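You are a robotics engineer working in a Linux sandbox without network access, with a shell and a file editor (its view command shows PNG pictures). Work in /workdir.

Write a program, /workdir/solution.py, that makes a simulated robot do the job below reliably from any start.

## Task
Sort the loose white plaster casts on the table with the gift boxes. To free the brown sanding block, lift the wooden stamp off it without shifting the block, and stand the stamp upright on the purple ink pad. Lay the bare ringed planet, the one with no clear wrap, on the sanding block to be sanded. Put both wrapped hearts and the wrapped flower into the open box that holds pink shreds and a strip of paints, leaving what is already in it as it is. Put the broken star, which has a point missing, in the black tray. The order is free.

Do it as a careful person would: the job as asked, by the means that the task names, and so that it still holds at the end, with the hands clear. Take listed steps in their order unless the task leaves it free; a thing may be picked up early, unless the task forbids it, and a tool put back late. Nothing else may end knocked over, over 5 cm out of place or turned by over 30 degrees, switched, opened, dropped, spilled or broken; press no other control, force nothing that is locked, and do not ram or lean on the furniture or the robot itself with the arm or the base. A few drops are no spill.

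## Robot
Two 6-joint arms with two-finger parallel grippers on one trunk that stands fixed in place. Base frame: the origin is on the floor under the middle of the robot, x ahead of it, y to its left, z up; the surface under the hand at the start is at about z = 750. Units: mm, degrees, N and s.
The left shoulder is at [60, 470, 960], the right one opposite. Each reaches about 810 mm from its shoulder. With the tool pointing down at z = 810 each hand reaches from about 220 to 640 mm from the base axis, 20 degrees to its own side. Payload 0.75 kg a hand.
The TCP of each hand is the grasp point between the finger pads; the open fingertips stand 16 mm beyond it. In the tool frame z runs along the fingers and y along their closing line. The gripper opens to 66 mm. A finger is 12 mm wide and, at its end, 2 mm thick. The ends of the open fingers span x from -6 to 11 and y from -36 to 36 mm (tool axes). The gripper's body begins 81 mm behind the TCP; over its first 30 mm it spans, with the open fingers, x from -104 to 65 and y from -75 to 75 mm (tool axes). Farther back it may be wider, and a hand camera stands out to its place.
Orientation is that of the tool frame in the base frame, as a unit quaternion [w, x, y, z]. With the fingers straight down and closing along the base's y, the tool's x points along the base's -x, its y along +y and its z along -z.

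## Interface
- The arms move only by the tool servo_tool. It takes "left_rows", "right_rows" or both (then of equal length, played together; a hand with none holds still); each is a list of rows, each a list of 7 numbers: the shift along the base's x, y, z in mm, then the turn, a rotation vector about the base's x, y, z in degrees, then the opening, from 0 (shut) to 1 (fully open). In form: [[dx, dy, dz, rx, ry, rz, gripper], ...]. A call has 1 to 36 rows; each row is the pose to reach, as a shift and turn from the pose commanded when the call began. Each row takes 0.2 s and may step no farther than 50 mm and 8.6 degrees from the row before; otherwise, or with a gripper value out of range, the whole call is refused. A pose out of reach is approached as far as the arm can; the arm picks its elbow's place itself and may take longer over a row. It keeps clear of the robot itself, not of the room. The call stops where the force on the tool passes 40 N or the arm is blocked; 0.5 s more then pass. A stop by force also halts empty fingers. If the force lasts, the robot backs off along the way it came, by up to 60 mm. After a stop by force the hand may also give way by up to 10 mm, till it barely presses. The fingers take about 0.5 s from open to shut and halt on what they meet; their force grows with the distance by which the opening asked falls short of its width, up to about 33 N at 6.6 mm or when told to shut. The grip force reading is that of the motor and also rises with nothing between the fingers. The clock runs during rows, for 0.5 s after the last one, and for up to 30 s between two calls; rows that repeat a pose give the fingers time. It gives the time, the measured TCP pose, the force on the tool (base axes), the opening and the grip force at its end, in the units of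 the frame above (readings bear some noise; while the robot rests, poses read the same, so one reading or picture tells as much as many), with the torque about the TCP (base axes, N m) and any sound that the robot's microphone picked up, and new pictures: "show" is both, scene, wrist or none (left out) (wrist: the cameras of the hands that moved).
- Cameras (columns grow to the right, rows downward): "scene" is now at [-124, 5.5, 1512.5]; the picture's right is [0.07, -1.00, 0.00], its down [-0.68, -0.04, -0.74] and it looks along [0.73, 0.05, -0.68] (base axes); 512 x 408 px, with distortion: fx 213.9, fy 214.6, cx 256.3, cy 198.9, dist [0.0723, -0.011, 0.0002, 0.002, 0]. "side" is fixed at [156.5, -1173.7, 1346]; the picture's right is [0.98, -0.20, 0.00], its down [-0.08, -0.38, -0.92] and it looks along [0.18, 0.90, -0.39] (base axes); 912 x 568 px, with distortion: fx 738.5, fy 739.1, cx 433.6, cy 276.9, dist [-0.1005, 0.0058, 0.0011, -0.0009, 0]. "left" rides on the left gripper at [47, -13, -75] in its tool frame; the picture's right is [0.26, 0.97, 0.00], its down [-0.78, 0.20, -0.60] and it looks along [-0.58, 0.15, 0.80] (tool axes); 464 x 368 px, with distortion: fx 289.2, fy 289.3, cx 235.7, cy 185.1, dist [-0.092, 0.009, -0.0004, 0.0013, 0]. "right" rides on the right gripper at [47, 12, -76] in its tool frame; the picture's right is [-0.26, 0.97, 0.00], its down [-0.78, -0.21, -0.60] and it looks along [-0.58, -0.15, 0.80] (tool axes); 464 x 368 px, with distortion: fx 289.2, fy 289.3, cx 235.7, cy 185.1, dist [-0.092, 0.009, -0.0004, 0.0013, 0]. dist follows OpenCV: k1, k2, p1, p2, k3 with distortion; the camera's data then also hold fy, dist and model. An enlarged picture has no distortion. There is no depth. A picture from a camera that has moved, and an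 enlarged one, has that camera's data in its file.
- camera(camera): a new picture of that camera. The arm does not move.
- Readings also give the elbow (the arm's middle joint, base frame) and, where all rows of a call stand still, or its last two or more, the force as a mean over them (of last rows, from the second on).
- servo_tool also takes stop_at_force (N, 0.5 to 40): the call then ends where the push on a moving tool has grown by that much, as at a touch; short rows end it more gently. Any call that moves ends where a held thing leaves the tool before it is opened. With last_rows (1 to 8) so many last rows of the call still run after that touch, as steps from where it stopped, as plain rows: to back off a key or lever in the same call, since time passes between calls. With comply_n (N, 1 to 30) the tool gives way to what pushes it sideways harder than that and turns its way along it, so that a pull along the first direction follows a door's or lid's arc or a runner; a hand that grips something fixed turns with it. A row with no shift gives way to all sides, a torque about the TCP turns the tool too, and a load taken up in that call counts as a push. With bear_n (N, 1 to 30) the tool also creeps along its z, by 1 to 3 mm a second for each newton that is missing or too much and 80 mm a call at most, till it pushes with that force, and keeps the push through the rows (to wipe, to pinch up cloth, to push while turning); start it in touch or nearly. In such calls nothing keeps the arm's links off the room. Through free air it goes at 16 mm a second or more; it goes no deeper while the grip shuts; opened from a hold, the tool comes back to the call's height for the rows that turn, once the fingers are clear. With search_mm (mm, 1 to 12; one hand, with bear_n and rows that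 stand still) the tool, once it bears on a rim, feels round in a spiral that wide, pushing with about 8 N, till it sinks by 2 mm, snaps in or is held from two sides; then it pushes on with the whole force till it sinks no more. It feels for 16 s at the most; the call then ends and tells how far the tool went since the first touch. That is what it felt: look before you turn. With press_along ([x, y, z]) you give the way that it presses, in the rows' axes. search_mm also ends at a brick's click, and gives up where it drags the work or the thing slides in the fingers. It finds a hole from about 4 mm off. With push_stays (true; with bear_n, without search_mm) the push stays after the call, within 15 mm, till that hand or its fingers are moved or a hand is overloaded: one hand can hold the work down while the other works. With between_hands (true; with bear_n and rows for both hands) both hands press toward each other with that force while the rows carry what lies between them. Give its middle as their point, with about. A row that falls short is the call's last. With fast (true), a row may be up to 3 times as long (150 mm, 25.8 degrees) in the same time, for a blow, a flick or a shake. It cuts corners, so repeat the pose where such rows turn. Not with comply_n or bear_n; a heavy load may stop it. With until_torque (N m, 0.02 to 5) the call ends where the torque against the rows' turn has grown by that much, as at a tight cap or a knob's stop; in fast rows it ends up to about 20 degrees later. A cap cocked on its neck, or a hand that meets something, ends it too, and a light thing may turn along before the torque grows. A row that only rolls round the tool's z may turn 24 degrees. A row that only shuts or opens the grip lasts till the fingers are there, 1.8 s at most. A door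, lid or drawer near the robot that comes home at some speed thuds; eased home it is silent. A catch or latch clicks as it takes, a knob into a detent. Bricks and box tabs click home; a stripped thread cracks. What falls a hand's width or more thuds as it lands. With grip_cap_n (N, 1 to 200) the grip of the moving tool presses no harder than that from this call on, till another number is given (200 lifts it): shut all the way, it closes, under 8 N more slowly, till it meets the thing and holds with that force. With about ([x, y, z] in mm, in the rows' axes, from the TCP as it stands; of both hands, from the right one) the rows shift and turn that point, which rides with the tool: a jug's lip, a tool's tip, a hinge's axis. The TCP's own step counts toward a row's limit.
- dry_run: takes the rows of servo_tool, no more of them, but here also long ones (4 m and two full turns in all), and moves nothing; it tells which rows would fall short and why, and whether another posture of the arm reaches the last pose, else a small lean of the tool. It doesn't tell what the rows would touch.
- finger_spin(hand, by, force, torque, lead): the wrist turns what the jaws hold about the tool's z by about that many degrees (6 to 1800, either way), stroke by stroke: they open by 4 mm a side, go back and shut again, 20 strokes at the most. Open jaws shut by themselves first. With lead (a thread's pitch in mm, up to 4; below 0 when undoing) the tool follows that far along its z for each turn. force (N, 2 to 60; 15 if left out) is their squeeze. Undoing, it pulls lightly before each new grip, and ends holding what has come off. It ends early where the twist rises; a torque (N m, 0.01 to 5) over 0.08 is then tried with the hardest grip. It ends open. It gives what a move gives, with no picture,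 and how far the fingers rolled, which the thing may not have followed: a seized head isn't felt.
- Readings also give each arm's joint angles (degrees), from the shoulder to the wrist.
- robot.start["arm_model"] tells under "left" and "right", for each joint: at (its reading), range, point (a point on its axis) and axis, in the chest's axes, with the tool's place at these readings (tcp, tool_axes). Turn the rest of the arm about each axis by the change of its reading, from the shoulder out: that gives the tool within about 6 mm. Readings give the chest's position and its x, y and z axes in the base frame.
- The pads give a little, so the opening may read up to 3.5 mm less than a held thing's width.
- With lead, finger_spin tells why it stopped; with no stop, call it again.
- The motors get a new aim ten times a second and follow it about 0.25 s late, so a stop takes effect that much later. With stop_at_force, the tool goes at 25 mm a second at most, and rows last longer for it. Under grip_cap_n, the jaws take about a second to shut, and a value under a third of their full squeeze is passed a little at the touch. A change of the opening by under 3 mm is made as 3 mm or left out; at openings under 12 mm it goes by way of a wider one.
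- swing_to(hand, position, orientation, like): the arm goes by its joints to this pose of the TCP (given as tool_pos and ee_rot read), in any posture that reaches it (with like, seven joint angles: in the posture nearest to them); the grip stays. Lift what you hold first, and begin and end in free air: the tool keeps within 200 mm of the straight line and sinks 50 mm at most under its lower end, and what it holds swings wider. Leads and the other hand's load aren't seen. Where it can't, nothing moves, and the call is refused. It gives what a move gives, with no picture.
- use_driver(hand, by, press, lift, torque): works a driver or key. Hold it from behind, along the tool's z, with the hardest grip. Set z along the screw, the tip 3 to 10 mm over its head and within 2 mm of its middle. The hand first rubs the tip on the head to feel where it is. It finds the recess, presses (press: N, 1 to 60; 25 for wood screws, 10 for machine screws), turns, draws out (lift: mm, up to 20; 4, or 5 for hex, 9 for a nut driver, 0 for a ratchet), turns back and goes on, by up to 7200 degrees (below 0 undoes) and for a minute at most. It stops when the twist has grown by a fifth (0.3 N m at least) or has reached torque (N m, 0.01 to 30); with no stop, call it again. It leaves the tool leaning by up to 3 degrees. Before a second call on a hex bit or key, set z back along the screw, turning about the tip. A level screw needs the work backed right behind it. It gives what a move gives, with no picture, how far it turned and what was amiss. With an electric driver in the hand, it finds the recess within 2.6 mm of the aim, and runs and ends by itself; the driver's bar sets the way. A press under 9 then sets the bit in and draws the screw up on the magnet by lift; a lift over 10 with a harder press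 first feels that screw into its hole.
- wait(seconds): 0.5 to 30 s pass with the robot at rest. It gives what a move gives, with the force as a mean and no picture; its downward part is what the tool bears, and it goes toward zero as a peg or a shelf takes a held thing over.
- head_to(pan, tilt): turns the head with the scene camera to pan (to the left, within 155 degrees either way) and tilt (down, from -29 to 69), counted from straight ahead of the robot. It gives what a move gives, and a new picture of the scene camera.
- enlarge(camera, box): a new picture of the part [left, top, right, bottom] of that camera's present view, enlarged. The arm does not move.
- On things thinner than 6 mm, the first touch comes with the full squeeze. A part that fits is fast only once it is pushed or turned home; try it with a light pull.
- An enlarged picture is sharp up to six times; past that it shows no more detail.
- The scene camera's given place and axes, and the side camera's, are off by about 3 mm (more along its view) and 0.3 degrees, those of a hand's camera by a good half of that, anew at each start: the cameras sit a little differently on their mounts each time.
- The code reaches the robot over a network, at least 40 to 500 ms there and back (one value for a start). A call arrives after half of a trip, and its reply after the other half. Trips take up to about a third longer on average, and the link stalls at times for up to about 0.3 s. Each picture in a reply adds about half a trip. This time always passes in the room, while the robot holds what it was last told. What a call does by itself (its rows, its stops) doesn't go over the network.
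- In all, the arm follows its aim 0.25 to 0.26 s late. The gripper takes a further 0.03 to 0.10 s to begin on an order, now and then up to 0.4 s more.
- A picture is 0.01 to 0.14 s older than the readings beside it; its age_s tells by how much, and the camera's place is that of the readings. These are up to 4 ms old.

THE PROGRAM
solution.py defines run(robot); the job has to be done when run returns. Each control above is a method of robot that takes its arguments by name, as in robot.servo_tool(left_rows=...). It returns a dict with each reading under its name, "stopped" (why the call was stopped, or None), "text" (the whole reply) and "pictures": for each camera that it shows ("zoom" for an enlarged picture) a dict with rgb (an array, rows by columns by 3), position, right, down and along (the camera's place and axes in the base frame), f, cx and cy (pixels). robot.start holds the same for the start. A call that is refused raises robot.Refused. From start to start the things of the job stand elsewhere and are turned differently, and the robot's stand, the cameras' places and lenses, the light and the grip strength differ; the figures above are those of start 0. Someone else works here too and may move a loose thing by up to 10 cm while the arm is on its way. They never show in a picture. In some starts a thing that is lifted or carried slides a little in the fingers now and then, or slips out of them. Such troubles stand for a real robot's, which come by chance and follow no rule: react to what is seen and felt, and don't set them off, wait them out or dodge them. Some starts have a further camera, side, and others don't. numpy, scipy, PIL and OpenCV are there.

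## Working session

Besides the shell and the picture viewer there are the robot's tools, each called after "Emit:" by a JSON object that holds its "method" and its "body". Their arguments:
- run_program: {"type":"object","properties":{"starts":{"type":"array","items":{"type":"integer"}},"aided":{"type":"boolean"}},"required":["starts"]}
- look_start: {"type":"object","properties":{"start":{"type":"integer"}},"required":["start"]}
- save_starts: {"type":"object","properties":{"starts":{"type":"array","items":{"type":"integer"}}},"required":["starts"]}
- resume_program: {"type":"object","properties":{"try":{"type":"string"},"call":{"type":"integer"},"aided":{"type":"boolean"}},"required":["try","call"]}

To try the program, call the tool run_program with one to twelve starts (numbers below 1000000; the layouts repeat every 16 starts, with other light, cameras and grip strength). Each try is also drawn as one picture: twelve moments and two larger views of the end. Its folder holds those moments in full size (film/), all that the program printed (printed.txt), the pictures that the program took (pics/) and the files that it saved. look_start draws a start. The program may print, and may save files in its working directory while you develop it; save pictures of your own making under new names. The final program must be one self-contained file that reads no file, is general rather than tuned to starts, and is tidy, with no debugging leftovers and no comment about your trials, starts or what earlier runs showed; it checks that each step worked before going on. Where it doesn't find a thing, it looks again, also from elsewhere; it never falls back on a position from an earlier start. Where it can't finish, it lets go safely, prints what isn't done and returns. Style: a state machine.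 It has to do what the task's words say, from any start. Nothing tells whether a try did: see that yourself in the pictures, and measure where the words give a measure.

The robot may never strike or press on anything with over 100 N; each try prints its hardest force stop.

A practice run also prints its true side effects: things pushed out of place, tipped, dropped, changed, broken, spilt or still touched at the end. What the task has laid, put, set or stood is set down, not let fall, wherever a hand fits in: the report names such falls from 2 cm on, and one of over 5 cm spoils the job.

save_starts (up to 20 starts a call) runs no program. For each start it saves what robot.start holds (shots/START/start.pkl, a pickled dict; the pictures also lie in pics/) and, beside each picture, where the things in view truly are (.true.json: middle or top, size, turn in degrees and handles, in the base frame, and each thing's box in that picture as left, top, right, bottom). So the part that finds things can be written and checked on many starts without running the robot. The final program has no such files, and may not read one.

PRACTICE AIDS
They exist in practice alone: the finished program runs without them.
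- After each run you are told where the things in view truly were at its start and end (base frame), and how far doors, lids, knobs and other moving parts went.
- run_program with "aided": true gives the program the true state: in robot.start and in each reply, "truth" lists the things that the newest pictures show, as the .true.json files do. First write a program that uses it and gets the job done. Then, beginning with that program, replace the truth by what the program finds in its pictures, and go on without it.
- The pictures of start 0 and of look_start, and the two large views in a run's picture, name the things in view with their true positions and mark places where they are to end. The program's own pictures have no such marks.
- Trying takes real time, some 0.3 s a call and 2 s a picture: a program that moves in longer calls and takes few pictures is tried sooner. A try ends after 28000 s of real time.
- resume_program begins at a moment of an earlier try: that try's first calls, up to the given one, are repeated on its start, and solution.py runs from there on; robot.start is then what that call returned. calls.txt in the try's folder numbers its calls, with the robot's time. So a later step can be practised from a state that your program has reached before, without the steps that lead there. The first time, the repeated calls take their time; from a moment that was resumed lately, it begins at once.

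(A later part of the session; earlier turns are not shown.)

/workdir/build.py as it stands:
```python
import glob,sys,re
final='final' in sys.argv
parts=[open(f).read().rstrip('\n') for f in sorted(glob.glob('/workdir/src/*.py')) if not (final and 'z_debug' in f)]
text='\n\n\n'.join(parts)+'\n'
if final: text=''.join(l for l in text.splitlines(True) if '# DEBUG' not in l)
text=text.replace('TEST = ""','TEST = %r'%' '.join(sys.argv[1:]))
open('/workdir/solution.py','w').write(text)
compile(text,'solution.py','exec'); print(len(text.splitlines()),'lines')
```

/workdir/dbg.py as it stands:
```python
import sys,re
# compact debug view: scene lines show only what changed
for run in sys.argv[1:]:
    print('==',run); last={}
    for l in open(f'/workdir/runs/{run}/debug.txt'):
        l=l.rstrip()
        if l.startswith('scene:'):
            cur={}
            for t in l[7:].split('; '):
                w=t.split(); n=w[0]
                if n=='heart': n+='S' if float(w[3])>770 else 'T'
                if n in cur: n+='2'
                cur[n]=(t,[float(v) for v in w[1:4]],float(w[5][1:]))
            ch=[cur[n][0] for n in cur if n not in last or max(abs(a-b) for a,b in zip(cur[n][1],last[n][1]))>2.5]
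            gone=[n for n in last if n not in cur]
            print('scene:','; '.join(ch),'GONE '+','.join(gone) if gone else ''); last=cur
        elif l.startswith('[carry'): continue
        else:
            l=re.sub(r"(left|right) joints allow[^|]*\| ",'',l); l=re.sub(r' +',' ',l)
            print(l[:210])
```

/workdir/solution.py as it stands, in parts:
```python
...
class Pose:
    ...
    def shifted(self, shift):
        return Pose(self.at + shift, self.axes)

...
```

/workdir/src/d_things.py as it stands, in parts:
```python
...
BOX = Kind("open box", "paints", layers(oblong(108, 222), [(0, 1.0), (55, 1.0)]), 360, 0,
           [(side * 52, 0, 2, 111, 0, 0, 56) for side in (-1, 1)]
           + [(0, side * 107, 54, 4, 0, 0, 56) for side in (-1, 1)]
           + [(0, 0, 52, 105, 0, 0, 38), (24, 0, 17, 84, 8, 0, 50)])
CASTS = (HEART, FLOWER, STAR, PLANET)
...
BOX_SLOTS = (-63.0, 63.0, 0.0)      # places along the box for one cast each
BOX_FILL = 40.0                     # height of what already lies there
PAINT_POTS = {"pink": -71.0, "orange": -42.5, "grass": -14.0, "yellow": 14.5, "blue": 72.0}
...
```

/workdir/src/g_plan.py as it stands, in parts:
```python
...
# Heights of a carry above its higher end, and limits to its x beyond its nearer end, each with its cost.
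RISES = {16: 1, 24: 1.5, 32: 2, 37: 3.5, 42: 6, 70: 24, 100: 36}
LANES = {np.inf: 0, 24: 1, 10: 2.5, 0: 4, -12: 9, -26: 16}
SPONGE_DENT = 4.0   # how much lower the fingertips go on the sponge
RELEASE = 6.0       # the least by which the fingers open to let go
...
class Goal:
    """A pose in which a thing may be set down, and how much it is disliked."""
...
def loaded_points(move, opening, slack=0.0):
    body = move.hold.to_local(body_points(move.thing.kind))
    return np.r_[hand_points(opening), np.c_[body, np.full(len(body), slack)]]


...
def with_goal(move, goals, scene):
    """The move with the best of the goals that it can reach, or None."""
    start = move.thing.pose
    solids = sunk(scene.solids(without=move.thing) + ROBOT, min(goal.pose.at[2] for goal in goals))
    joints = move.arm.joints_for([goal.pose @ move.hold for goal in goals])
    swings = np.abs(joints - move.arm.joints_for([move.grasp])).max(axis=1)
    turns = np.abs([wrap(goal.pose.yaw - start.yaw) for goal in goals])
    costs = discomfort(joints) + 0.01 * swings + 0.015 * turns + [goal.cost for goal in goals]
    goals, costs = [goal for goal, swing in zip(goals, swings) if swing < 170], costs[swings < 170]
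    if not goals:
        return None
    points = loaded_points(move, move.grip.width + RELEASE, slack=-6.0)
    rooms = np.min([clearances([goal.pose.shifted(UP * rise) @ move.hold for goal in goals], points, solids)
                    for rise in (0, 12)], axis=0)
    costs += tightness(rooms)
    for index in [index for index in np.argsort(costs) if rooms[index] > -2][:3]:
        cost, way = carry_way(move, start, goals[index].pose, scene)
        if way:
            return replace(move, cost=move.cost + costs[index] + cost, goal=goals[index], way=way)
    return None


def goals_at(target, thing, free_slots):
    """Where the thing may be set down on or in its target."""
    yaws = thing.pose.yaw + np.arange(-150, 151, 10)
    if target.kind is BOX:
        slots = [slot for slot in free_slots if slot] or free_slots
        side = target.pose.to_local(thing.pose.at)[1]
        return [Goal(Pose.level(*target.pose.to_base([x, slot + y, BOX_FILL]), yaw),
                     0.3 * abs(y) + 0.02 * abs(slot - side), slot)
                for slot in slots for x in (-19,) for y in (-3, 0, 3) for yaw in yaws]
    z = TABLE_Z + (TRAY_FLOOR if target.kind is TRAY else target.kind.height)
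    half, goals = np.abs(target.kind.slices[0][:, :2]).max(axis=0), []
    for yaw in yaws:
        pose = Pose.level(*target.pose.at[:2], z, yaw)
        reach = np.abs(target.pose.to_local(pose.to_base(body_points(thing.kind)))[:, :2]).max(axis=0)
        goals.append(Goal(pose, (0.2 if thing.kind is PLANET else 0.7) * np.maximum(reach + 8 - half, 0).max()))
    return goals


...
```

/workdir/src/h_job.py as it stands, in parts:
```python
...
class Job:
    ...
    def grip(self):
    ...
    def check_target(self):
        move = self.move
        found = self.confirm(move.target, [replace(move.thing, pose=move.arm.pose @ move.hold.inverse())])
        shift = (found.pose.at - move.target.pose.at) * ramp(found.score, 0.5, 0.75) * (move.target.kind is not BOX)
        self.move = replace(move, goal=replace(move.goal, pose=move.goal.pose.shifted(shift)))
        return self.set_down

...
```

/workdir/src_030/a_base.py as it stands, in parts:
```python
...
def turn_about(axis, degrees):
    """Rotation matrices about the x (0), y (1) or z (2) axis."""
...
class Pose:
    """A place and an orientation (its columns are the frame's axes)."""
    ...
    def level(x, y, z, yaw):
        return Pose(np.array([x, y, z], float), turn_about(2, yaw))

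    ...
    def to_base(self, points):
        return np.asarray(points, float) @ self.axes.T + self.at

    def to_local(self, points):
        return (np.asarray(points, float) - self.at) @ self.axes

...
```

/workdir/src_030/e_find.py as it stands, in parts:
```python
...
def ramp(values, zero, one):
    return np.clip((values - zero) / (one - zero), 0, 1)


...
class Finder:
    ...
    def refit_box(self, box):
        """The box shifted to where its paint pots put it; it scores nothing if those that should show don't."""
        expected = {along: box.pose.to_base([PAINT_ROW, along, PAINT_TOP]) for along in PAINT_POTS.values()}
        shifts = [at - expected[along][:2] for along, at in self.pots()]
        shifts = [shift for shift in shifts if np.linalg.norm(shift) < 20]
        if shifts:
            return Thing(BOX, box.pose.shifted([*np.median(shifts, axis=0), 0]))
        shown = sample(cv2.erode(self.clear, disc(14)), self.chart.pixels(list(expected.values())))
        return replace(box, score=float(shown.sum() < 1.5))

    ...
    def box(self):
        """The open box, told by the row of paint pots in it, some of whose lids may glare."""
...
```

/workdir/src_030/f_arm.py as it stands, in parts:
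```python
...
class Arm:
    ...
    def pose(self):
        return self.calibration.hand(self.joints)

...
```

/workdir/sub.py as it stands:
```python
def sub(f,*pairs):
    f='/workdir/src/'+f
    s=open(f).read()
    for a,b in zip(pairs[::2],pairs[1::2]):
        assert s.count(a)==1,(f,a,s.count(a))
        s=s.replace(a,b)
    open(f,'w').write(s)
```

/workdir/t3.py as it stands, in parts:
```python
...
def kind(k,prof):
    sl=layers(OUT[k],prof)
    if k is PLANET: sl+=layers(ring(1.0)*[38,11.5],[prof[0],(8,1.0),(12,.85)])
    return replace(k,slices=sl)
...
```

```bash
cd /workdir; python3 dbg.py 034_start145 034_start143 034_start6 034_start8 034_start3 | grep -E "^==|MOVE|TRUTH|look open|TROUBLE|set miss|!!" | cut -c1-200
```

```text
== 034_start145
MOVE heart: right y51 l28 q5=14 room10 turn0 up37 bk44 tip0 slot -63.0 cost50 to [363.9 13.1 790. ]
 look open box shift [0. 0.] turn 0 score 1.00 pics 5 call 44
 TRUTH low thought [-17.5 -63.9 54.9] err [-9.8 -1.2 -2.9] tilt 1 box off [0.9 0.4] pots x [25.5 26.5 26.5] z [46. 46. 46.]
 TRUTH set thought [-14.2 -60.9 43.1] err [-5.9 -1.8 -8.1] tilt 9 box off [-2.1 0.4] pots x [25.8 26.3 25.8] z [46. 46. 46.]
 set miss [ 4.4 4.9 3. 1.3 -0.9 -0.1] gap 54.3 f 15
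MOVE flower: left y177 l-4 q5=30 room14 turn-20 up32 bk15 tip9 slot 63.0 cost18 to [356.3 138.8 790. ]
 look open box shift [0. 0.] turn 0 score 1.00 pics 5 call 80
 TRUTH low thought [-17.8 59.8 47.6] err [-5.1 -1.4 -0.6] tilt 0 box off [ 1.9 -0.4] pots x [24.3 24.8 24.3] z [46. 46. 46.]
 TRUTH set thought [-16.6 58.6 38.7] err [-5.4 -1.2 -0.7] tilt 1 box off [ 1.9 -0.4] pots x [25.3 24.8 25.3] z [46. 46. 46.]
 set miss [ 2.3 -1.1 -1.4 -0.5 -0.5 -0. ] gap 52.8 f 12
MOVE heart: left y150 l-40 q5=25 room8 turn30 up32 bk17 tip0 slot 0.0 cost42 to [358.1 78.8 790. ]
TROUBLE the left arm can't follow a straight line there call 107
MOVE PRE heart: left y-44 l40 q5=25 room19 turn0 up16 bk0 tip0 slot None cost31 to [392.1 295. 750. ]
 set miss [ 1.9 -1.4 1.2 -0.6 -0.8 0.2] gap 55.8 f 16
MOVE heart: left y-124 l-4 q5=39 room13 turn-40 up32 bk24 tip9 slot 0.0 cost17 to [358.1 78.8 790. ]
 look open box shift [4. 3.3] turn 0 score 1.00 pics 8 call 157
 TRUTH low thought [-17.1 -2.2 52. ] err [-2. -2.4 -3. ] tilt 3 box off [ 1.9 -0.4] pots x [25.3 24.8] z [46. 46.]
 TRUTH set thought [-14.8 -3.4 47.4] err [-1.3 -1.3 -7.4] tilt 10 box off [ 1.9 -1.4] pots x [25.3 25.8] z [46. 46.]
 set miss [ 4. -3. 7.3 -0.9 -1. 0.3] gap 54.3 f 17
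== 034_start143
MOVE heart: right y56 l28 q5=29 room10 turn-10 up37 bk41 tip0 slot -63.0 cost40 to [361.7 121.9 790. ]
TROUBLE the heart isn't where it was call 39
MOVE heart: right y-136 l-24 q5=36 room10 turn0 up37 bk52 tip0 slot -63.0 cost40 to [361.7 121.9 790. ]
 look open box shift [5.9 4.5] turn 0 score 1.00 pics 5 call 55
 TRUTH low thought [-17.4 -60.8 56.3] err [-4.9 -5.5 -7.3] tilt 0 box off [ 3. -6.4] pots x [26.5 26.6 26.5] z [46. 46. 46.]
 TRUTH set thought [-15.9 -57.1 53. ] err [-6.3 -5.1 -8. ] tilt 1 box off [ 4. -6.4] pots x [25.5 25.5 25.5] z [46. 46. 46.]
 set miss [ 2.8 5.6 12.7 1.8 -1.2 0.5] gap 55.2 f 15
MOVE flower: left y-150 l-4 q5=31 room18 turn-10 up32 bk4 tip9 slot 63.0 cost18 to [358.5 244.9 790. ]
TROUBLE the fingers missed the flower call 88
MOVE flower: left y37 l24 q5=20 room14 turn-20 up32 bk22 tip9 slot 63.0 cost24 to [358.5 244.9 790. ]
 look open box shift [-3. 1.3] turn 0 score 1.00 pics 6 call 109
 TRUTH low thought [-18.1 60.9 47.3] err [-1.9 -1.1 -0.3] tilt 0 box off [ 4. -6.4] pots x [26.5 26.5 25.5] z [46. 46. 46.]
 TRUTH set thought [-17.1 60.4 38.1] err [-1.9 -1.7 -0.1] tilt 1 box off [ 4. -6.4] pots x [26.5 26.5 26.5] z [46. 46. 46.]
 set miss [ 1.9 0.5 -1.9 -0.4 -0.2 0.1] gap 52.9 f 14
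MOVE PRE heart: left y135 l-36 q5=26 room21 turn30 up16 bk0 tip0 slot None cost25 to [394. 438. 750.]
 set miss [ 3.9 -0.4 1.4 -0.4 -1. -0.1] gap 54.3 f 18
MOVE heart: left y67 l20 q5=38 room8 turn-40 up32 bk33 tip0 slot 0.0 cost35 to [360. 184.9 790. ]
 look open box shift [2. 0.7] turn 0 score 1.00 pics 8 call 175
 TRUTH low thought [-16. 0.3 48.5] err [-5. -1.6 -3.5] tilt 0 box off [ 4. -6.4] pots x [25.5 26.5] z [46. 46.]
 TRUTH set thought [-15.5 0.3 45.5] err [-5.5 -0.6 -4.5] tilt 2 box off [ 4. -7.4] pots x [26.5 26.5] z [46. 46.]
 set miss [ 3.4 0.5 5.5 -0.1 -0.4 0.4] gap 54.9 f 14
== 034_start6
MOVE heart: left y-138 l-20 q5=81 room10 turn-20 up32 bk43 tip9 slot 63.0 cost37 to [260.4 235.7 790. ]
 look open box shift [0.9 5. ] turn 0 score 1.00 pics 5 call 44
 TRUTH low thought [-18.8 63.1 44. ] err [-2.1 -2.4 0. ] tilt 1 box off [0.9 5.8] pots x [26.5 26.5 26.5] z [47. 46. 47.]
 TRUTH set thought [-18.2 63.1 38.6] err [-4.8 -3.7 -0.6] tilt 1 box off [1.9 5.8] pots x [21.8 21.3 21.3] z [46. 46. 46.]
 set miss [ 0.8 0.1 -1.5 0.3 -0.2 0.2] gap 54.9 f 14
MOVE PRE flower: left y147 l-12 q5=21 room7 turn-30 up16 bk0 tip0 slot None cost25 to [296.1 473.2 750. ]
 set miss [ 0.2 0.5 1.7 0.1 -0.3 0. ] gap 52.8 f 15
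MOVE flower: left y-123 l-12 q5=22 room12 turn-60 up32 bk30 tip0 slot -63.0 cost27 to [263.6 112.7 790. ]
 look open box shift [-2.4 1.3] turn 0 score 1.00 pics 7 call 105
 TRUTH low thought [-18.7 -59.9 46.1] err [ 0.6 -2.8 -1.1] tilt 0 box off [1.9 5.8] pots x [26.8 26.3 26.8] z [46. 47. 47.]
 TRUTH set thought [-17.4 -61.7 39.3] err [ 0.2 -3.1 -1.3] tilt 1 box off [1.9 5.8] pots x [26.8 27.2 26.8] z [46. 46. 47.]
 set miss [ 1.6 -1.6 -0.8 -0.2 -0.4 0.2] gap 42.6 f 12
MOVE PRE heart: left y129 l-8 q5=17 room-1 turn0 up32 bk0 tip0 slot None cost52 to [296.1 379.5 750. ]
 set miss [ 1.5 0.7 1.7 0.3 -0.4 0.4] gap 55.9 f 19
MOVE heart: left y-129 l-4 q5=26 room13 turn-60 up32 bk20 tip9 slot 0.0 cost16 to [264.3 169.3 790. ]
 look open box shift [1.2 5.5] turn 0 score 1.00 pics 8 call 166
 TRUTH low thought [-18.4 -2. 49.2] err [ 2.1 -6.5 -5.2] tilt 7 box off [0.7 6.4] pots x [26.5 26.5] z [47. 47.]
 TRUTH set thought [-17.7 -3.1 46.7] err [ 2.3 -6.3 -7.7] tilt 11 box off [0.7 6.4] pots x [26.5 26.5] z [47. 47.]
 set miss [ 1.2 -3. 6.7 -0.4 -0.5 0.1] gap 54.3 f 16
== 034_start8
MOVE heart: right y56 l28 q5=27 room8 turn-10 up37 bk43 tip0 slot -63.0 cost44 to [412.3 68.5 790. ]
 !! call 43 time_s: 81.8 | stopped in row 6 (right hand): the held thing left the tool; the commanded pose is now the measured one stopped in row 6 (right hand): the held thing left the tool; the comm
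TROUBLE the right arm was stopped: stopped in row 6 (right hand): the held thing left the tool; the commanded pose is now the measured one call 43
MOVE heart: right y52 l24 q5=33 room8 turn0 up32 bk50 tip0 slot -63.0 cost42 to [412.4 65.5 790. ]
 look open box shift [7.1 7.6] turn 0 score 1.00 pics 5 call 59
 TRUTH low thought [-18.3 -65.3 47.9] err [-5.2 -4.9 -2.9] tilt 0 box off [ 2.9 -3.1] pots x [24.5 24.5 24.5] z [46. 46. 46.]
 TRUTH set thought [-16.8 -62.5 43.6] err [-5.5 -4.8 -3.6] tilt 1 box off [ 2.9 -3.1] pots x [23.5 23.5 24.5] z [46. 46. 46.]
 set miss [ 1.8 3.4 3.6 0.9 -0.9 0.2] gap 54.4 f 12
MOVE flower: left y-158 l-12 q5=28 room10 turn0 up32 bk44 tip0 slot 63.0 cost23 to [408. 191.4 790. ]
 look open box shift [4.8 2.6] turn 0 score 1.00 pics 4 call 93
 TRUTH low thought [-16.6 59.3 51.1] err [-6.4 -2.4 -9.1] tilt 11 box off [ 3.9 -3.1] pots x [23.5 24.5 23.5] z [46. 46. 46.]
 TRUTH set thought [-13.5 57.2 41.7] err [-4.6 -0.6 -6.7] tilt 9 box off [ 1.9 -4.1] pots x [24.5 24.5 24.5] z [45. 45. 46.]
 set miss [ 5.2 -2.3 1.6 -0.8 -1.4 -0.2] gap 52.5 f 16
MOVE heart: left y-137 l0 q5=42 room11 turn-30 up37 bk13 tip18 slot 0.0 cost18 to [407.2 129.5 790. ]
 look open box shift [6.1 2.6] turn 0 score 1.00 pics 5 call 128
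 TRUTH low thought [-17.1 -1.3 52.7] err [ -5.9 0.1 -13.7] tilt 12 box off [ 5.8 -2.2] pots x [23.5 23.5] z [46. 46.]
 TRUTH set thought [-15.2 -2.9 52.2] err [ -5.9 0.6 -13.2] tilt 12 box off [ 5.8 -2.2] pots x [23.5 23.5 23.5] z [46. 46. 45.]
 set miss [ 3.6 -2.4 12.3 -1. -1. -0.2] gap 54.4 f 22
== 034_start3
MOVE heart: right y55 l28 q5=16 room10 turn-100 up32 bk44 tip0 slot -63.0 cost46 to [361.2 -27.8 790. ]
 look open box shift [2. 2.4] turn 0 score 1.00 pics 5 call 45
 TRUTH low thought [-17.8 -61.8 54.6] err [-5.4 0.6 -1.6] tilt 1 box off [ 3.6 -5.5] pots x [25.5 25.5 25.5] z [46. 46. 46.]
 TRUTH set thought [-15.4 -60.6 54.7] err [-6.7 -1.6 -1.7] tilt 1 box off [ 4.6 -3.5] pots x [26.5 26.5 26.5] z [46. 46. 46.]
 set miss [ 3.3 2.2 14.6 0.2 -1. 1.1] gap 55.4 f 21
TROUBLE the heart doesn't get down to its place call 55
 set miss [ 5.3 -0.9 -1. 0.8 -0.8 -0.4] gap 55.4 f 12
MOVE heart: right y41 l24 q5=20 room8 turn-20 up32 bk48 tip0 slot 63.0 cost45 to [361.7 99.8 790. ]
 look open box shift [-4.3 2.5] turn 0 score 1.00 pics 5 call 83
 TRUTH low thought [-18.8 63.2 46.9] err [-5.1 -1.4 -1.9] tilt 1 box off [ 1.8 -5.6] pots x [25.5 25.5 25.5] z [46. 46. 46.]
 TRUTH set thought [-18. 64.7 39.8] err [-4.8 -1.9 -1.8] tilt 1 box off [ 1.8 -5.6] pots x [25.6 25.6 26.6] z [46. 46. 46.]
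 set miss [ 0.8 1.7 -0.3 0.5 -0.6 0.3] gap 54.7 f 11
MOVE flower: left y-137 l-12 q5=30 room15 turn-50 up32 bk33 tip0 slot -63.0 cost24 to [366.6 -23.1 790. ]
 look open box shift [0. 0.] turn 0 score 1.00 pics 5 call 119
 TRUTH low thought [-17.7 -60.6 47.7] err [-4.5 -2.7 2.3] tilt 1 box off [ 1.8 -5.6] pots x [26.6 26.6 26.6] z [47. 46. 46.]
 TRUTH set thought [-17.2 -62. 36.4] err [-4. -2.3 1.6] tilt 1 box off [ 0.8 -5.6] pots x [26.5 26.6 26.5] z [46. 46. 46.]
 set miss [ 1.6 -1.7 -3.7 -0.7 -0.7 0.1] gap 52.6 f 12
MOVE heart: left y153 l-4 q5=34 room9 turn50 up32 bk31 tip9 slot 0.0 cost33 to [364.2 36.9 790. ]
 look open box shift [4.2 5.5] turn 0 score 1.00 pics 5 call 160
 TRUTH low thought [-19.1 0.5 48. ] err [-4.9 -0.6 -0. ] tilt 1 box off [ 0.8 -5.6] pots x [26.5 26.5] z [46. 46.]
 TRUTH set thought [-17.1 -0.7 41.8] err [-5.9 -0.5 0.2] tilt 1 box off [ 1.8 -5.6] pots x [25.5 25.5] z [46. 46.]
 set miss [ 1.8 -0.4 1.9 -0.8 -0.5 0.3] gap 54.4 f 13
```

```bash
cd /workdir; cat > /tmp/e.py <<'E'
from sub import sub
sub('d_things.py','''BOX_FILL = 40.0 ''','''BOX_LANE = -15.5                    # the middle of the room between its front wall and the paint pots
BOX_FILL = 40.0 ''')
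sub('g_plan.py','''def goals_at(target, thing, free_slots):
    """Where the thing may be set down on or in its target."""
    yaws = thing.pose.yaw + np.arange(-150, 151, 10)
    if target.kind is BOX:
        slots = [slot for slot in free_slots if slot] or free_slots
        side = target.pose.to_local(thing.pose.at)[1]
        return [Goal(Pose.level(*target.pose.to_base([x, slot + y, BOX_FILL]), yaw),
                     0.3 * abs(y) + 0.02 * abs(slot - side), slot)
                for slot in slots for x in (-19,) for y in (-3, 0, 3) for yaw in yaws]
''','''def goals_in_box(box, thing, yaws, free_slots):
    """Places beside the paint pots, which tip if a cast is pressed onto them; the middle slot comes last."""
    slots, side = [slot for slot in free_slots if slot] or free_slots, box.pose.to_local(thing.pose.at)[1]
    for yaw in yaws:
        across = thing.kind.slices[0] @ turn_about(2, yaw - box.pose.yaw)[0]
        x, excess = BOX_LANE - (across.max() + across.min()) / 2, max(np.ptp(across) - 56, 0)
        for slot, y in itertools.product(slots, (-3, 0, 3)):
            yield Goal(Pose.level(*box.pose.to_base([x, slot + y, BOX_FILL]), yaw),
                       0.5 * excess + 0.3 * abs(y) + 0.02 * abs(slot - side), slot)


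def goals_at(target, thing, free_slots):
    """Where the thing may be set down on or in its target."""
    yaws = thing.pose.yaw + np.arange(-150, 151, 10)
    if target.kind is BOX:
        return list(goals_in_box(target, thing, yaws, free_slots))
''')
sub('h_job.py','''        shift = (found.pose.at - move.target.pose.at) * ramp(found.score, 0.5, 0.75) * (move.target.kind is not BOX)
''','''        trust = 0.4 if found.kind is BOX else ramp(found.score, 0.5, 0.75)
        shift = trust * (found.pose.at - move.target.pose.at)
''')
E
PYTHONPATH=. python3 /tmp/e.py; python3 build.py; grep -n "def turn_about" -A8 src/a_base.py; (python3 t45.py 0 1 2 3 4 5 6 7 > /tmp/a1.txt 2>&1 &  python3 t45.py 8 9 10 11 12 13 14 15 > /tmp/a2.txt 2>&1; wait); cat /tmp/a1.txt /tmp/a2.txt | cut -c1-170
```

```text
1922 lines
27:def turn_about(axis, degrees):
28-    """Rotation matrices about the x (0), y (1) or z (2) axis."""
29-    angle = np.radians(degrees)
30-    i, j = (axis + 1) % 3, (axis + 2) % 3
31-    out = np.zeros(np.shape(angle) + (3, 3))
32-    out[..., axis, axis] = 1.0
33-    out[..., i, i] = out[..., j, j] = np.cos(angle)
34-    out[..., j, i] = np.sin(angle)
35-    out[..., i, j] = -np.sin(angle)
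0 box [332. 229.] 46s LEFT [] 
   heartS l y-138 l-20 q5=69 room10 t-40 up32 bk50,0 g63.0 cost34 tip0 hand10 low11 xout-17 xin-24 q5min29
   PRE lower l y-17 l36 q5=29 room13 t0 up16 bk0,0 gNone cost23 tip0 hand13 low16 xout15 xin15 q5min28
   lower l y-137 l-8 q5=20 room14 t-20 up32 bk28,0 g-63.0 cost42 tip9 hand12 low9 xout-13 xin-13 q5min24
   PRE heart l y-34 l32 q5=23 room17 t-30 up16 bk0,0 gNone cost26 tip0 hand16 low16 xout15 xin15 q5min20
   heart l y-152 l-4 q5=24 room12 t-20 up32 bk35,12 g0.0 cost35 tip9 hand13 low10 xout-21 xin-21 q5min28
1 box [382.  79.] 35s LEFT [] 
   heartS r y45 l28 q5=17 room10 t-10 up32 bk47,0 g-63.0 cost44 tip0 hand12 low10 xout-14 xin-14 q5min23
   lower l y176 l-4 q5=29 room10 t-20 up32 bk25,0 g63.0 cost30 tip9 hand11 low10 xout-16 xin-18 q5min30
   PRE heart l y141 l-40 q5=25 room17 t0 up16 bk0,0 gNone cost30 tip0 hand16 low16 xout2 xin2 q5min22
   heart l y49 l12 q5=36 room9 t-50 up32 bk23,0 g0.0 cost31 tip9 hand10 low11 xout-9 xin-9 q5min28
2 box [332. 179.] 32s LEFT [] 
   heartS l y-135 l-20 q5=82 room9 t-40 up32 bk46,0 g63.0 cost34 tip0 hand9 low11 xout-16 xin-24 q5min35
   lower l y-155 l-8 q5=18 room14 t0 up32 bk34,0 g-63.0 cost41 tip9 hand9 low9 xout-13 xin-13 q5min23
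   PRE heart l y-43 l28 q5=15 room5 t-30 up16 bk0,0 gNone cost40 tip0 hand11 low11 xout-7 xin-7 q5min13
   heart l y-154 l-8 q5=20 room16 t-20 up32 bk23,0 g0.0 cost33 tip9 hand11 low10 xout-9 xin-9 q5min23
3 box [382.  29.] 15s LEFT [] 
   heartS r y55 l24 q5=21 room6 t-50 up32 bk49,0 g63.0 cost43 tip0 hand8 low11 xout-17 xin-24 q5min25
   lower l y-139 l-8 q5=33 room13 t-10 up32 bk30,0 g-63.0 cost38 tip9 hand12 low9 xout-13 xin-13 q5min34
   heart l y157 l-4 q5=38 room10 t20 up32 bk35,0 g0.0 cost30 tip9 hand13 low10 xout-22 xin-22 q5min40
4 box [382.  79.] 19s LEFT [] 
   heartS r y-141 l-28 q5=17 room10 t-50 up32 bk44,0 g-63.0 cost43 tip0 hand12 low10 xout-15 xin-19 q5min23
   lower l y-157 l-12 q5=23 room12 t-50 up32 bk38,0 g63.0 cost34 tip9 hand7 low10 xout-16 xin-18 q5min26
   heart l y-49 l8 q5=27 room11 t50 up32 bk32,0 g0.0 cost31 tip9 hand12 low11 xout-22 xin-22 q5min28
5 box [282.  79.] 29s LEFT [] 
   heartS r y-147 l-16 q5=30 room10 t10 up32 bk38,0 g-63.0 cost41 tip9 hand7 low9 xout-9 xin-13 q5min35
   lower l y-101 l-12 q5=31 room10 t-60 up32 bk13,0 g63.0 cost31 tip9 hand9 low10 xout-16 xin-18 q5min41
   PRE heart l y-53 l36 q5=24 room15 t-30 up16 bk0,0 gNone cost50 tip0 hand3 low16 xout15 xin15 q5min21
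   heart l y-164 l0 q5=28 room9 t-10 up32 bk37,0 g0.0 cost31 tip9 hand14 low10 xout-22 xin-22 q5min36
6 box [282. 179.] 49s LEFT [] 
   heartS l y-136 l-24 q5=81 room10 t-40 up32 bk49,0 g63.0 cost33 tip0 hand12 low11 xout-16 xin-24 q5min36
   PRE lower l y86 l36 q5=40 room8 t0 up16 bk0,0 gNone cost28 tip0 hand8 low16 xout15 xin15 q5min42
   lower l y86 l24 q5=34 room7 t-60 up32 bk40,12 g-63.0 cost54 tip0 hand1 low16 xout-25 xin-25 q5min49
   PRE heart l y-124 l16 q5=31 room3 t30 up16 bk0,0 gNone cost44 tip0 hand3 low16 xout-16 xin-16 q5min29
   heart l y-108 l-12 q5=28 room14 t-40 up32 bk30,0 g0.0 cost34 tip9 hand10 low11 xout-15 xin-15 q5min40
7 box [382.  79.] 41s LEFT [] 
   heartS r y48 l28 q5=17 room10 t-60 up32 bk41,0 g-63.0 cost43 tip0 hand12 low10 xout-15 xin-19 q5min22
   PRE lower l y122 l-36 q5=25 room18 t0 up16 bk0,0 gNone cost23 tip0 hand16 low16 xout15 xin15 q5min26
   lower l y-178 l-4 q5=30 room14 t-20 up32 bk22,0 g63.0 cost29 tip9 hand12 low10 xout-16 xin-18 q5min32
   PRE heart l y-48 l40 q5=21 room21 t0 up16 bk0,0 gNone cost29 tip0 hand16 low13 xout15 xin15 q5min20
   heart l y-140 l-4 q5=35 room10 t-40 up32 bk37,0 g0.0 cost30 tip9 hand12 low12 xout-22 xin-22 q5min37
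8 box [432. 129.] 18s LEFT [] 
   heartS r y42 l28 q5=28 room10 t10 up37 bk48,0 g-63.0 cost40 tip0 hand10 low10 xout-13 xin-13 q5min33
   lower l y-156 l-12 q5=27 room10 t-50 up32 bk51,0 g63.0 cost35 tip0 hand5 low11 xout-18 xin-18 q5min36
   heart l y-50 l12 q5=26 room16 t50 up32 bk24,0 g0.0 cost31 tip0 hand10 low10 xout-22 xin-22 q5min36
9 box [432.  79.] 25s LEFT [] 
   heartS r y45 l28 q5=22 room10 t-10 up32 bk47,0 g-63.0 cost41 tip0 hand12 low10 xout-14 xin-14 q5min26
   lower l y-148 l-8 q5=35 room11 t-10 up32 bk31,0 g63.0 cost28 tip9 hand10 low10 xout-16 xin-18 q5min35
   PRE heart l y130 l-24 q5=16 room9 t-30 up16 bk0,0 gNone cost31 tip0 hand12 low16 xout15 xin15 q5min19
   heart l y-161 l-8 q5=37 room6 t-10 up32 bk24,0 g0.0 cost31 tip9 hand10 low10 xout-9 xin-9 q5min36
10 box [382. 179.] 16s LEFT [] 
   heartS r y-135 l-20 q5=42 room9 t0 up37 bk45,0 g-63.0 cost37 tip0 hand9 low10 xout-13 xin-13 q5min47
   lower l y-126 l-28 q5=23 room9 t-30 up32 bk30,0 g63.0 cost37 tip0 hand13 low10 xout-16 xin-18 q5min31
   heart l y58 l28 q5=33 room11 t-60 up32 bk49,0 g0.0 cost34 tip0 hand11 low12 xout-22 xin-22 q5min35
11 box [332. 129.] 27s LEFT [] 
   heartS r y48 l28 q5=19 room10 t-60 up32 bk44,0 g-63.0 cost42 tip0 hand12 low11 xout-15 xin-19 q5min25
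   lower l y-81 l-8 q5=32 room9 t-70 up37 bk0,0 g63.0 cost30 tip18 hand9 low9 xout-15 xin-18 q5min30
   heart l y170 l-4 q5=25 room11 t10 up32 bk20,0 g0.0 cost31 tip9 hand14 low11 xout-22 xin-22 q5min31
12 box [282. 129.] 39s LEFT [] 
   heartS l y-148 l-16 q5=82 room10 t-40 up32 bk49,0 g63.0 cost37 tip0 hand11 low10 xout-17 xin-24 q5min36
   lower l y-56 l-8 q5=32 room11 t-90 up37 bk9,0 g-63.0 cost37 tip18 hand10 low9 xout-13 xin-13 q5min35
   PRE heart l y119 l-32 q5=24 room16 t0 up16 bk0,0 gNone cost29 tip0 hand16 low16 xout15 xin15 q5min22
   heart l y-142 l0 q5=25 room10 t-40 up32 bk36,0 g0.0 cost32 tip9 hand14 low10 xout-22 xin-22 q5min34
13 box [382. 179.] 29s LEFT [] 
   heartS r y-135 l-24 q5=35 room10 t-10 up32 bk48,0 g-63.0 cost38 tip0 hand12 low10 xout-14 xin-14 q5min40
   lower l y-109 l-12 q5=33 room13 t-50 up32 bk4,0 g63.0 cost29 tip9 hand8 low10 xout-16 xin-18 q5min37
   PRE heart l y132 l-36 q5=24 room17 t0 up16 bk0,0 gNone cost25 tip0 hand16 low15 xout15 xin15 q5min23
   heart l y-140 l-4 q5=31 room9 t-40 up32 bk37,0 g0.0 cost30 tip0 hand10 low10 xout-22 xin-22 q5min40
14 box [282. 229.] 46s LEFT [] 
   heartS l y-136 l-24 q5=71 room10 t-40 up32 bk49,0 g63.0 cost34 tip0 hand12 low11 xout-16 xin-24 q5min32
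   lower l y72 l24 q5=25 room9 t-40 up37 bk33,0 g-63.0 cost58 tip0 hand1 low7 xout-13 xin-13 q5min39
   heart l y-115 l4 q5=23 room9 t-30 up32 bk21,0 g0.0 cost37 tip9 hand7 low12 xout-16 xin-16 q5min34
15 box [382. 179.] 32s LEFT [] 
   heartS l y-139 l-16 q5=84 room8 t-50 up32 bk47,0 g63.0 cost43 tip0 hand8 low11 xout-17 xin-24 q5min32
   lower l y-151 l0 q5=33 room9 t-20 up32 bk31,12 g-63.0 cost37 tip9 hand14 low11 xout-25 xin-25 q5min33
   PRE heart l y132 l-36 q5=24 room18 t0 up16 bk0,0 gNone cost25 tip0 hand16 low13 xout15 xin15 q5min24
   heart l y-140 l-4 q5=31 room10 t-40 up32 bk37,0 g0.0 cost30 tip9 hand12 low12 xout-22 xin-22 q5min32
```

```bash
cd /workdir; cat > /tmp/e.py <<'E'
from sub import sub
sub('d_things.py','(24, 0, 17, 84, 8, 0, 50)])','(25, 0, 16, 84, 8, 0, 50)])')
sub('g_plan.py','points = loaded_points(move, move.grip.width + RELEASE, slack=-6.0)','points = loaded_points(move, move.grip.width + RELEASE, slack=-6.0 if goals[0].slot is None else -14.0)',
'0.5 * excess + 0.3 * abs(y) + 0.02 * abs(slot - side), slot)','0.5 * excess + 0.3 * max(BOX_LANE - x, 0) + 0.3 * abs(y) + 0.02 * abs(slot - side), slot)',
'LANES = {np.inf: 0, 24: 1, 10: 2.5, 0: 4, -12: 9, -26: 16}','LANES = {np.inf: 0, 24: 1, 12: 2, 6: 3, 0: 4.5, -7: 8, -14: 12, -26: 20}')
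E
PYTHONPATH=. python3 /tmp/e.py; python3 build.py; (python3 t45.py 0 1 2 3 4 5 6 7 > /tmp/a1.txt 2>&1 &  python3 t45.py 8 9 10 11 12 13 14 15 > /tmp/a2.txt 2>&1; wait); cat /tmp/a1.txt /tmp/a2.txt | cut -c1-170
```

```text
1922 lines
0 box [332. 229.] 34s LEFT [] 
   heartS l y-145 l-16 q5=64 room10 t-30 up32 bk46,0 g63.0 cost23 tip9 hand10 low10 xout-13 xin-23 q5min29
   lower l y43 l36 q5=27 room21 t-50 up32 bk54,7 g-63.0 cost39 tip0 hand13 low14 xout-20 xin-20 q5min21
   PRE heart l y-34 l32 q5=23 room17 t-30 up16 bk0,0 gNone cost26 tip0 hand16 low16 xout15 xin15 q5min20
   heart l y-64 l4 q5=25 room13 t70 up32 bk36,0 g0.0 cost18 tip9 hand9 low11 xout-22 xin-22 q5min28
1 box [382.  79.] 20s LEFT [] 
   heartS r y-142 l-16 q5=36 room10 t-80 up32 bk47,0 g-63.0 cost43 tip0 hand10 low10 xout-15 xin-15 q5min41
   lower l y176 l-4 q5=29 room10 t10 up32 bk29,0 g63.0 cost19 tip9 hand13 low11 xout-17 xin-18 q5min30
   heart l y-39 l20 q5=11 room5 t40 up32 bk10,0 g0.0 cost34 tip9 hand16 low11 xout-9 xin-9 q5min21
2 box [332. 179.] 34s LEFT [] 
   heartS l y-142 l-16 q5=76 room10 t-30 up32 bk49,0 g63.0 cost23 tip0 hand10 low11 xout-17 xin-22 q5min37
   lower l y-155 l-8 q5=18 room14 t-40 up32 bk41,7 g-63.0 cost30 tip0 hand9 low14 xout-20 xin-20 q5min34
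   PRE heart l y-43 l28 q5=15 room5 t-30 up16 bk0,0 gNone cost40 tip0 hand11 low11 xout-7 xin-7 q5min13
   heart l y-66 l12 q5=22 room19 t70 up32 bk36,0 g0.0 cost20 tip0 hand11 low10 xout-22 xin-22 q5min29
3 box [382.  29.] 17s LEFT [] 
   heartS r y41 l24 q5=19 room8 t-40 up32 bk46,0 g63.0 cost32 tip0 hand12 low10 xout-14 xin-23 q5min25
   lower l y-139 l-8 q5=33 room13 t-60 up37 bk30,0 g-63.0 cost26 tip18 hand11 low10 xout-13 xin-13 q5min31
   heart l y157 l-4 q5=38 room10 t30 up32 bk35,0 g0.0 cost15 tip9 hand15 low10 xout-22 xin-22 q5min42
4 box [382.  79.] 23s LEFT [] 
   heartS r y-141 l-16 q5=36 room9 t-80 up32 bk48,0 g-63.0 cost37 tip0 hand9 low11 xout-14 xin-14 q5min42
   lower l y-157 l-12 q5=23 room12 t0 up32 bk36,0 g63.0 cost22 tip9 hand7 low10 xout-16 xin-18 q5min26
   heart l y-49 l8 q5=27 room11 t50 up32 bk32,0 g0.0 cost18 tip9 hand12 low11 xout-22 xin-22 q5min28
5 box [282.  79.] 39s LEFT [] 
   heartS r y-147 l-16 q5=30 room10 t-10 up32 bk42,0 g63.0 cost34 tip0 hand9 low9 xout-10 xin-19 q5min37
   lower l y-101 l-24 q5=41 room17 t-90 up32 bk26,7 g-63.0 cost27 tip0 hand11 low14 xout-20 xin-20 q5min48
   PRE heart l y-53 l36 q5=24 room15 t-30 up16 bk0,0 gNone cost50 tip0 hand3 low16 xout15 xin15 q5min21
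   heart l y-164 l0 q5=28 room9 t-10 up32 bk37,0 g0.0 cost16 tip9 hand14 low10 xout-22 xin-22 q5min36
6 box [282. 179.] 58s LEFT [] 
   heartS l y-143 l-16 q5=72 room9 t-30 up32 bk45,0 g63.0 cost23 tip0 hand9 low9 xout-13 xin-22 q5min38
   PRE lower l y86 l36 q5=40 room8 t0 up16 bk0,0 gNone cost28 tip0 hand8 low16 xout15 xin15 q5min42
   lower l y-34 l16 q5=12 room10 t10 up24 bk22,0 g-63.0 cost48 tip0 hand4 low8 xout-11 xin-13 q5min21
   PRE heart l y-124 l16 q5=31 room3 t30 up16 bk0,0 gNone cost44 tip0 hand3 low16 xout-16 xin-16 q5min29
   heart l y-101 l-12 q5=30 room12 t-70 up32 bk31,7 g0.0 cost21 tip9 hand11 low11 xout-17 xin-17 q5min40
7 box [382.  79.] 49s LEFT [] 
   heartS r y-139 l-20 q5=30 room10 t-80 up32 bk48,0 g-63.0 cost42 tip0 hand12 low10 xout-15 xin-15 q5min35
   PRE lower l y122 l-36 q5=25 room18 t0 up16 bk0,0 gNone cost23 tip0 hand16 low16 xout15 xin15 q5min26
   lower l y-178 l-4 q5=30 room14 t20 up32 bk20,0 g63.0 cost17 tip9 hand10 low9 xout-15 xin-18 q5min33
   PRE heart l y-48 l40 q5=21 room21 t0 up16 bk0,0 gNone cost29 tip0 hand16 low13 xout15 xin15 q5min20
   heart l y-140 l-4 q5=35 room10 t-30 up32 bk30,0 g0.0 cost15 tip9 hand11 low10 xout-19 xin-21 q5min37
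8 box [432. 129.] 18s LEFT [] 
   heartS r y42 l28 q5=28 room10 t10 up32 bk42,0 g-63.0 cost40 tip9 hand9 low9 xout-11 xin-13 q5min25
   lower l y-156 l-12 q5=27 room10 t0 up32 bk45,0 g63.0 cost24 tip0 hand5 low9 xout-17 xin-18 q5min37
   heart l y-50 l12 q5=26 room16 t50 up32 bk24,0 g0.0 cost17 tip0 hand10 low10 xout-22 xin-22 q5min36
9 box [432.  79.] 13s LEFT [] 
   heartS r y45 l28 q5=22 room10 t-10 up32 bk41,0 g-63.0 cost40 tip0 hand12 low10 xout-12 xin-14 q5min26
   lower l y-148 l-8 q5=35 room11 t-10 up32 bk35,0 g63.0 cost17 tip9 hand10 low11 xout-17 xin-18 q5min35
   heart l y-50 l28 q5=14 room9 t50 up32 bk45,0 g0.0 cost35 tip0 hand16 low9 xout-22 xin-22 q5min16
10 box [382. 179.] 16s LEFT [] 
   heartS l y-142 l-16 q5=83 room10 t-30 up32 bk49,0 g63.0 cost26 tip0 hand10 low11 xout-17 xin-22 q5min38
   lower l y-126 l-28 q5=23 room9 t-70 up32 bk43,7 g-63.0 cost33 tip0 hand13 low14 xout-20 xin-20 q5min31
   heart l y58 l28 q5=33 room11 t-50 up32 bk42,0 g0.0 cost22 tip0 hand11 low10 xout-19 xin-21 q5min41
11 box [332. 129.] 30s LEFT [] 
   heartS r y48 l28 q5=19 room10 t-60 up32 bk48,0 g-63.0 cost44 tip0 hand12 low11 xout-17 xin-19 q5min25
   lower l y-81 l-8 q5=32 room9 t-80 up32 bk12,0 g63.0 cost20 tip9 hand9 low11 xout-17 xin-18 q5min25
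   heart l y170 l-4 q5=25 room11 t10 up32 bk20,0 g0.0 cost16 tip9 hand14 low11 xout-22 xin-22 q5min31
12 box [282. 129.] 45s LEFT [] 
   heartS l y-148 l-16 q5=82 room10 t-20 up32 bk44,0 g63.0 cost24 tip0 hand11 low10 xout-12 xin-21 q5min43
   lower l y-56 l-8 q5=32 room11 t-140 up37 bk9,0 g-63.0 cost27 tip18 hand11 low9 xout-13 xin-13 q5min35
   PRE heart l y119 l-32 q5=24 room16 t0 up16 bk0,0 gNone cost29 tip0 hand16 low16 xout15 xin15 q5min22
   heart l y-142 l0 q5=25 room10 t-30 up32 bk37,0 g0.0 cost17 tip9 hand13 low11 xout-22 xin-22 q5min34
13 box [382. 179.] 37s LEFT [] 
   heartS l y-142 l-16 q5=82 room9 t-30 up32 bk50,0 g63.0 cost26 tip0 hand9 low10 xout-17 xin-22 q5min38
   lower l y-169 l4 q5=37 room12 t0 up37 bk10,0 g-63.0 cost24 tip18 hand13 low9 xout-13 xin-13 q5min28
   PRE heart l y132 l-36 q5=24 room17 t0 up16 bk0,0 gNone cost25 tip0 hand16 low15 xout15 xin15 q5min23
   heart l y-140 l-4 q5=31 room9 t-30 up32 bk29,0 g0.0 cost15 tip9 hand11 low9 xout-18 xin-21 q5min32
14 box [282. 229.] 54s LEFT [] 
   heartS l y-143 l-16 q5=63 room9 t-30 up32 bk45,0 g63.0 cost24 tip0 hand9 low9 xout-13 xin-22 q5min34
   lower l y-108 l-32 q5=32 room10 t-80 up24 bk27,0 g-63.0 cost51 tip0 hand5 low6 xout-11 xin-13 q5min35
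   heart l y-101 l4 q5=23 room9 t100 up32 bk21,0 g0.0 cost21 tip0 hand10 low11 xout-19 xin-22 q5min38
15 box [382. 179.] 35s LEFT [] 
   heartS l y-139 l-16 q5=84 room8 t-30 up32 bk48,0 g63.0 cost30 tip0 hand8 low10 xout-17 xin-22 q5min39
   lower l y-151 l0 q5=33 room9 t-10 up32 bk26,7 g-63.0 cost24 tip9 hand11 low11 xout-20 xin-20 q5min33
   PRE heart l y132 l-36 q5=24 room18 t0 up16 bk0,0 gNone cost25 tip0 hand16 low13 xout15 xin15 q5min24
   heart l y-140 l-4 q5=31 room10 t-30 up32 bk30,0 g0.0 cost15 tip9 hand11 low10 xout-19 xin-21 q5min32
```

```bash
cd /workdir; cat > /tmp/e.py <<'E'
from sub import sub
sub('g_plan.py','RISES = {16: 1, 24: 1.5, 32: 2,','RISES = {16: 1, 32: 2,',
'''        x, excess = BOX_LANE - (across.max() + across.min()) / 2, max(np.ptp(across) - 56, 0)
        for slot, y in itertools.product(slots, (-3, 0, 3)):
            yield Goal(Pose.level(*box.pose.to_base([x, slot + y, BOX_FILL]), yaw),
                       0.5 * excess + 0.3 * max(BOX_LANE - x, 0) + 0.3 * abs(y) + 0.02 * abs(slot - side), slot)
''','''        offset = (across.max() + across.min()) / 2
        cost = 0.5 * max(np.ptp(across) - 56, 0) + 0.3 * max(offset, 0)
        for slot, y in itertools.product(slots, (-3, 0, 3)):
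            yield Goal(Pose.level(*box.pose.to_base([BOX_LANE - offset, slot + y, BOX_FILL]), yaw),
                       cost + 0.3 * abs(y) + 0.02 * abs(slot - side), slot)
''')
sub('h_job.py','''        trust = 0.4 if found.kind is BOX else ramp(found.score, 0.5, 0.75)
        shift = trust * (found.pose.at - move.target.pose.at)
''','''        shift = (found.pose.at - move.target.pose.at) * ramp(found.score, 0.5, 0.75)
''')
sub('e_find.py','''        """The box shifted to where its paint pots put it; it scores nothing if those that should show don't."""
''','''        """The box shifted toward where its paint pots put it; it scores nothing if those that should show don't."""
''','''if np.linalg.norm(shift) < 20]''','''if np.linalg.norm(shift) < 18]''',
'box.pose.shifted([*np.median(shifts, axis=0), 0])','box.pose.shifted([*0.4 * np.median(shifts, axis=0), 0])')
E
PYTHONPATH=. python3 /tmp/e.py; python3 build.py; cp solution.py v/dbg_035.py; grep -n "solution" t15.py devlib.py | head; ALL=1 timeout 100 python3 t45.py 14 > /tmp/a1.txt 2>&1 & ALL=1 timeout 100 python3 t45.py 6 > /tmp/a2.txt 2>&1; wait; cat /tmp/a1.txt /tmp/a2.txt | cut -c1-150
```

```text
1922 lines
14 box [282. 229.] 49s LEFT [] 
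   heartS l y-145 l-16 q5=62 room10 t-30 up32 bk46,0 g63.0 cost23 tip9 hand10 low10 xout-13 xin-23 q5min32
   stampS r y59 l4 q5=51 room9 t-90 up16 bk0,0 gNone cost5 tip0 hand17 low16 xout30 xin30 q5min54
    star r y100 l-12 q5=32 room17 t-60 up32 bk0,0 gNone cost5 tip0 hand12 low12 xout4 xin4 q5min40
   PRE lanet r y-84 l-16 q5=27 room4 t0 PUSH gNone cost22
   lanet r y166 l8 q5=42 room9 t-100 up16 bk0,0 gNone cost5 tip0 hand14 low16 xout30 xin30 q5min34
   PRE lower l y-61 l28 q5=35 room13 t0 PUSH gNone cost61
   lower l y-46 l8 q5=22 room10 t40 up37 bk26,7 g-63.0 cost34 tip0 hand6 low15 xout-20 xin-20 q5min34
   heart l y-109 l-12 q5=24 room16 t-70 up32 bk30,14 g0.0 cost28 tip0 hand4 low16 xout-23 xin-23 q5min37
6 box [282. 179.] 40s LEFT [] 
   heartS l y-145 l-16 q5=71 room10 t-30 up32 bk46,0 g63.0 cost22 tip9 hand10 low10 xout-13 xin-23 q5min36
   stampS r y59 l4 q5=47 room9 t-90 up16 bk0,0 gNone cost5 tip0 hand17 low16 xout30 xin30 q5min51
    star r y-36 l-8 q5=32 room31 t10 up32 bk0,0 gNone cost3 tip0 hand12 low12 xout8 xin8 q5min40
   PRE lanet r y-84 l-16 q5=26 room4 t0 PUSH gNone cost22
   lanet r y166 l8 q5=39 room9 t-100 up16 bk0,0 gNone cost5 tip0 hand14 low16 xout30 xin30 q5min32
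   PRE lower l y148 l-12 q5=18 room7 t-30 up16 bk0,0 gNone cost31 tip0 hand9 low16 xout15 xin15 q5min22
   lower l y-122 l-12 q5=18 room10 t-70 up32 bk35,7 g-63.0 cost34 tip0 hand6 low14 xout-20 xin-20 q5min36
   PRE heart l y-125 l16 q5=31 room3 t30 up16 bk0,0 gNone cost45 tip0 hand3 low16 xout-14 xin-14 q5min30
   heart l y-102 l-12 q5=30 room12 t-70 up32 bk31,7 g0.0 cost21 tip9 hand11 low11 xout-17 xin-17 q5min40
```

```bash
cd /workdir; python3 build.py final; awk 'length>120' solution.py; grep -n -i "debug\|truth" solution.py; cp solution.py v/final_035.py
```

```text
1738 lines
```

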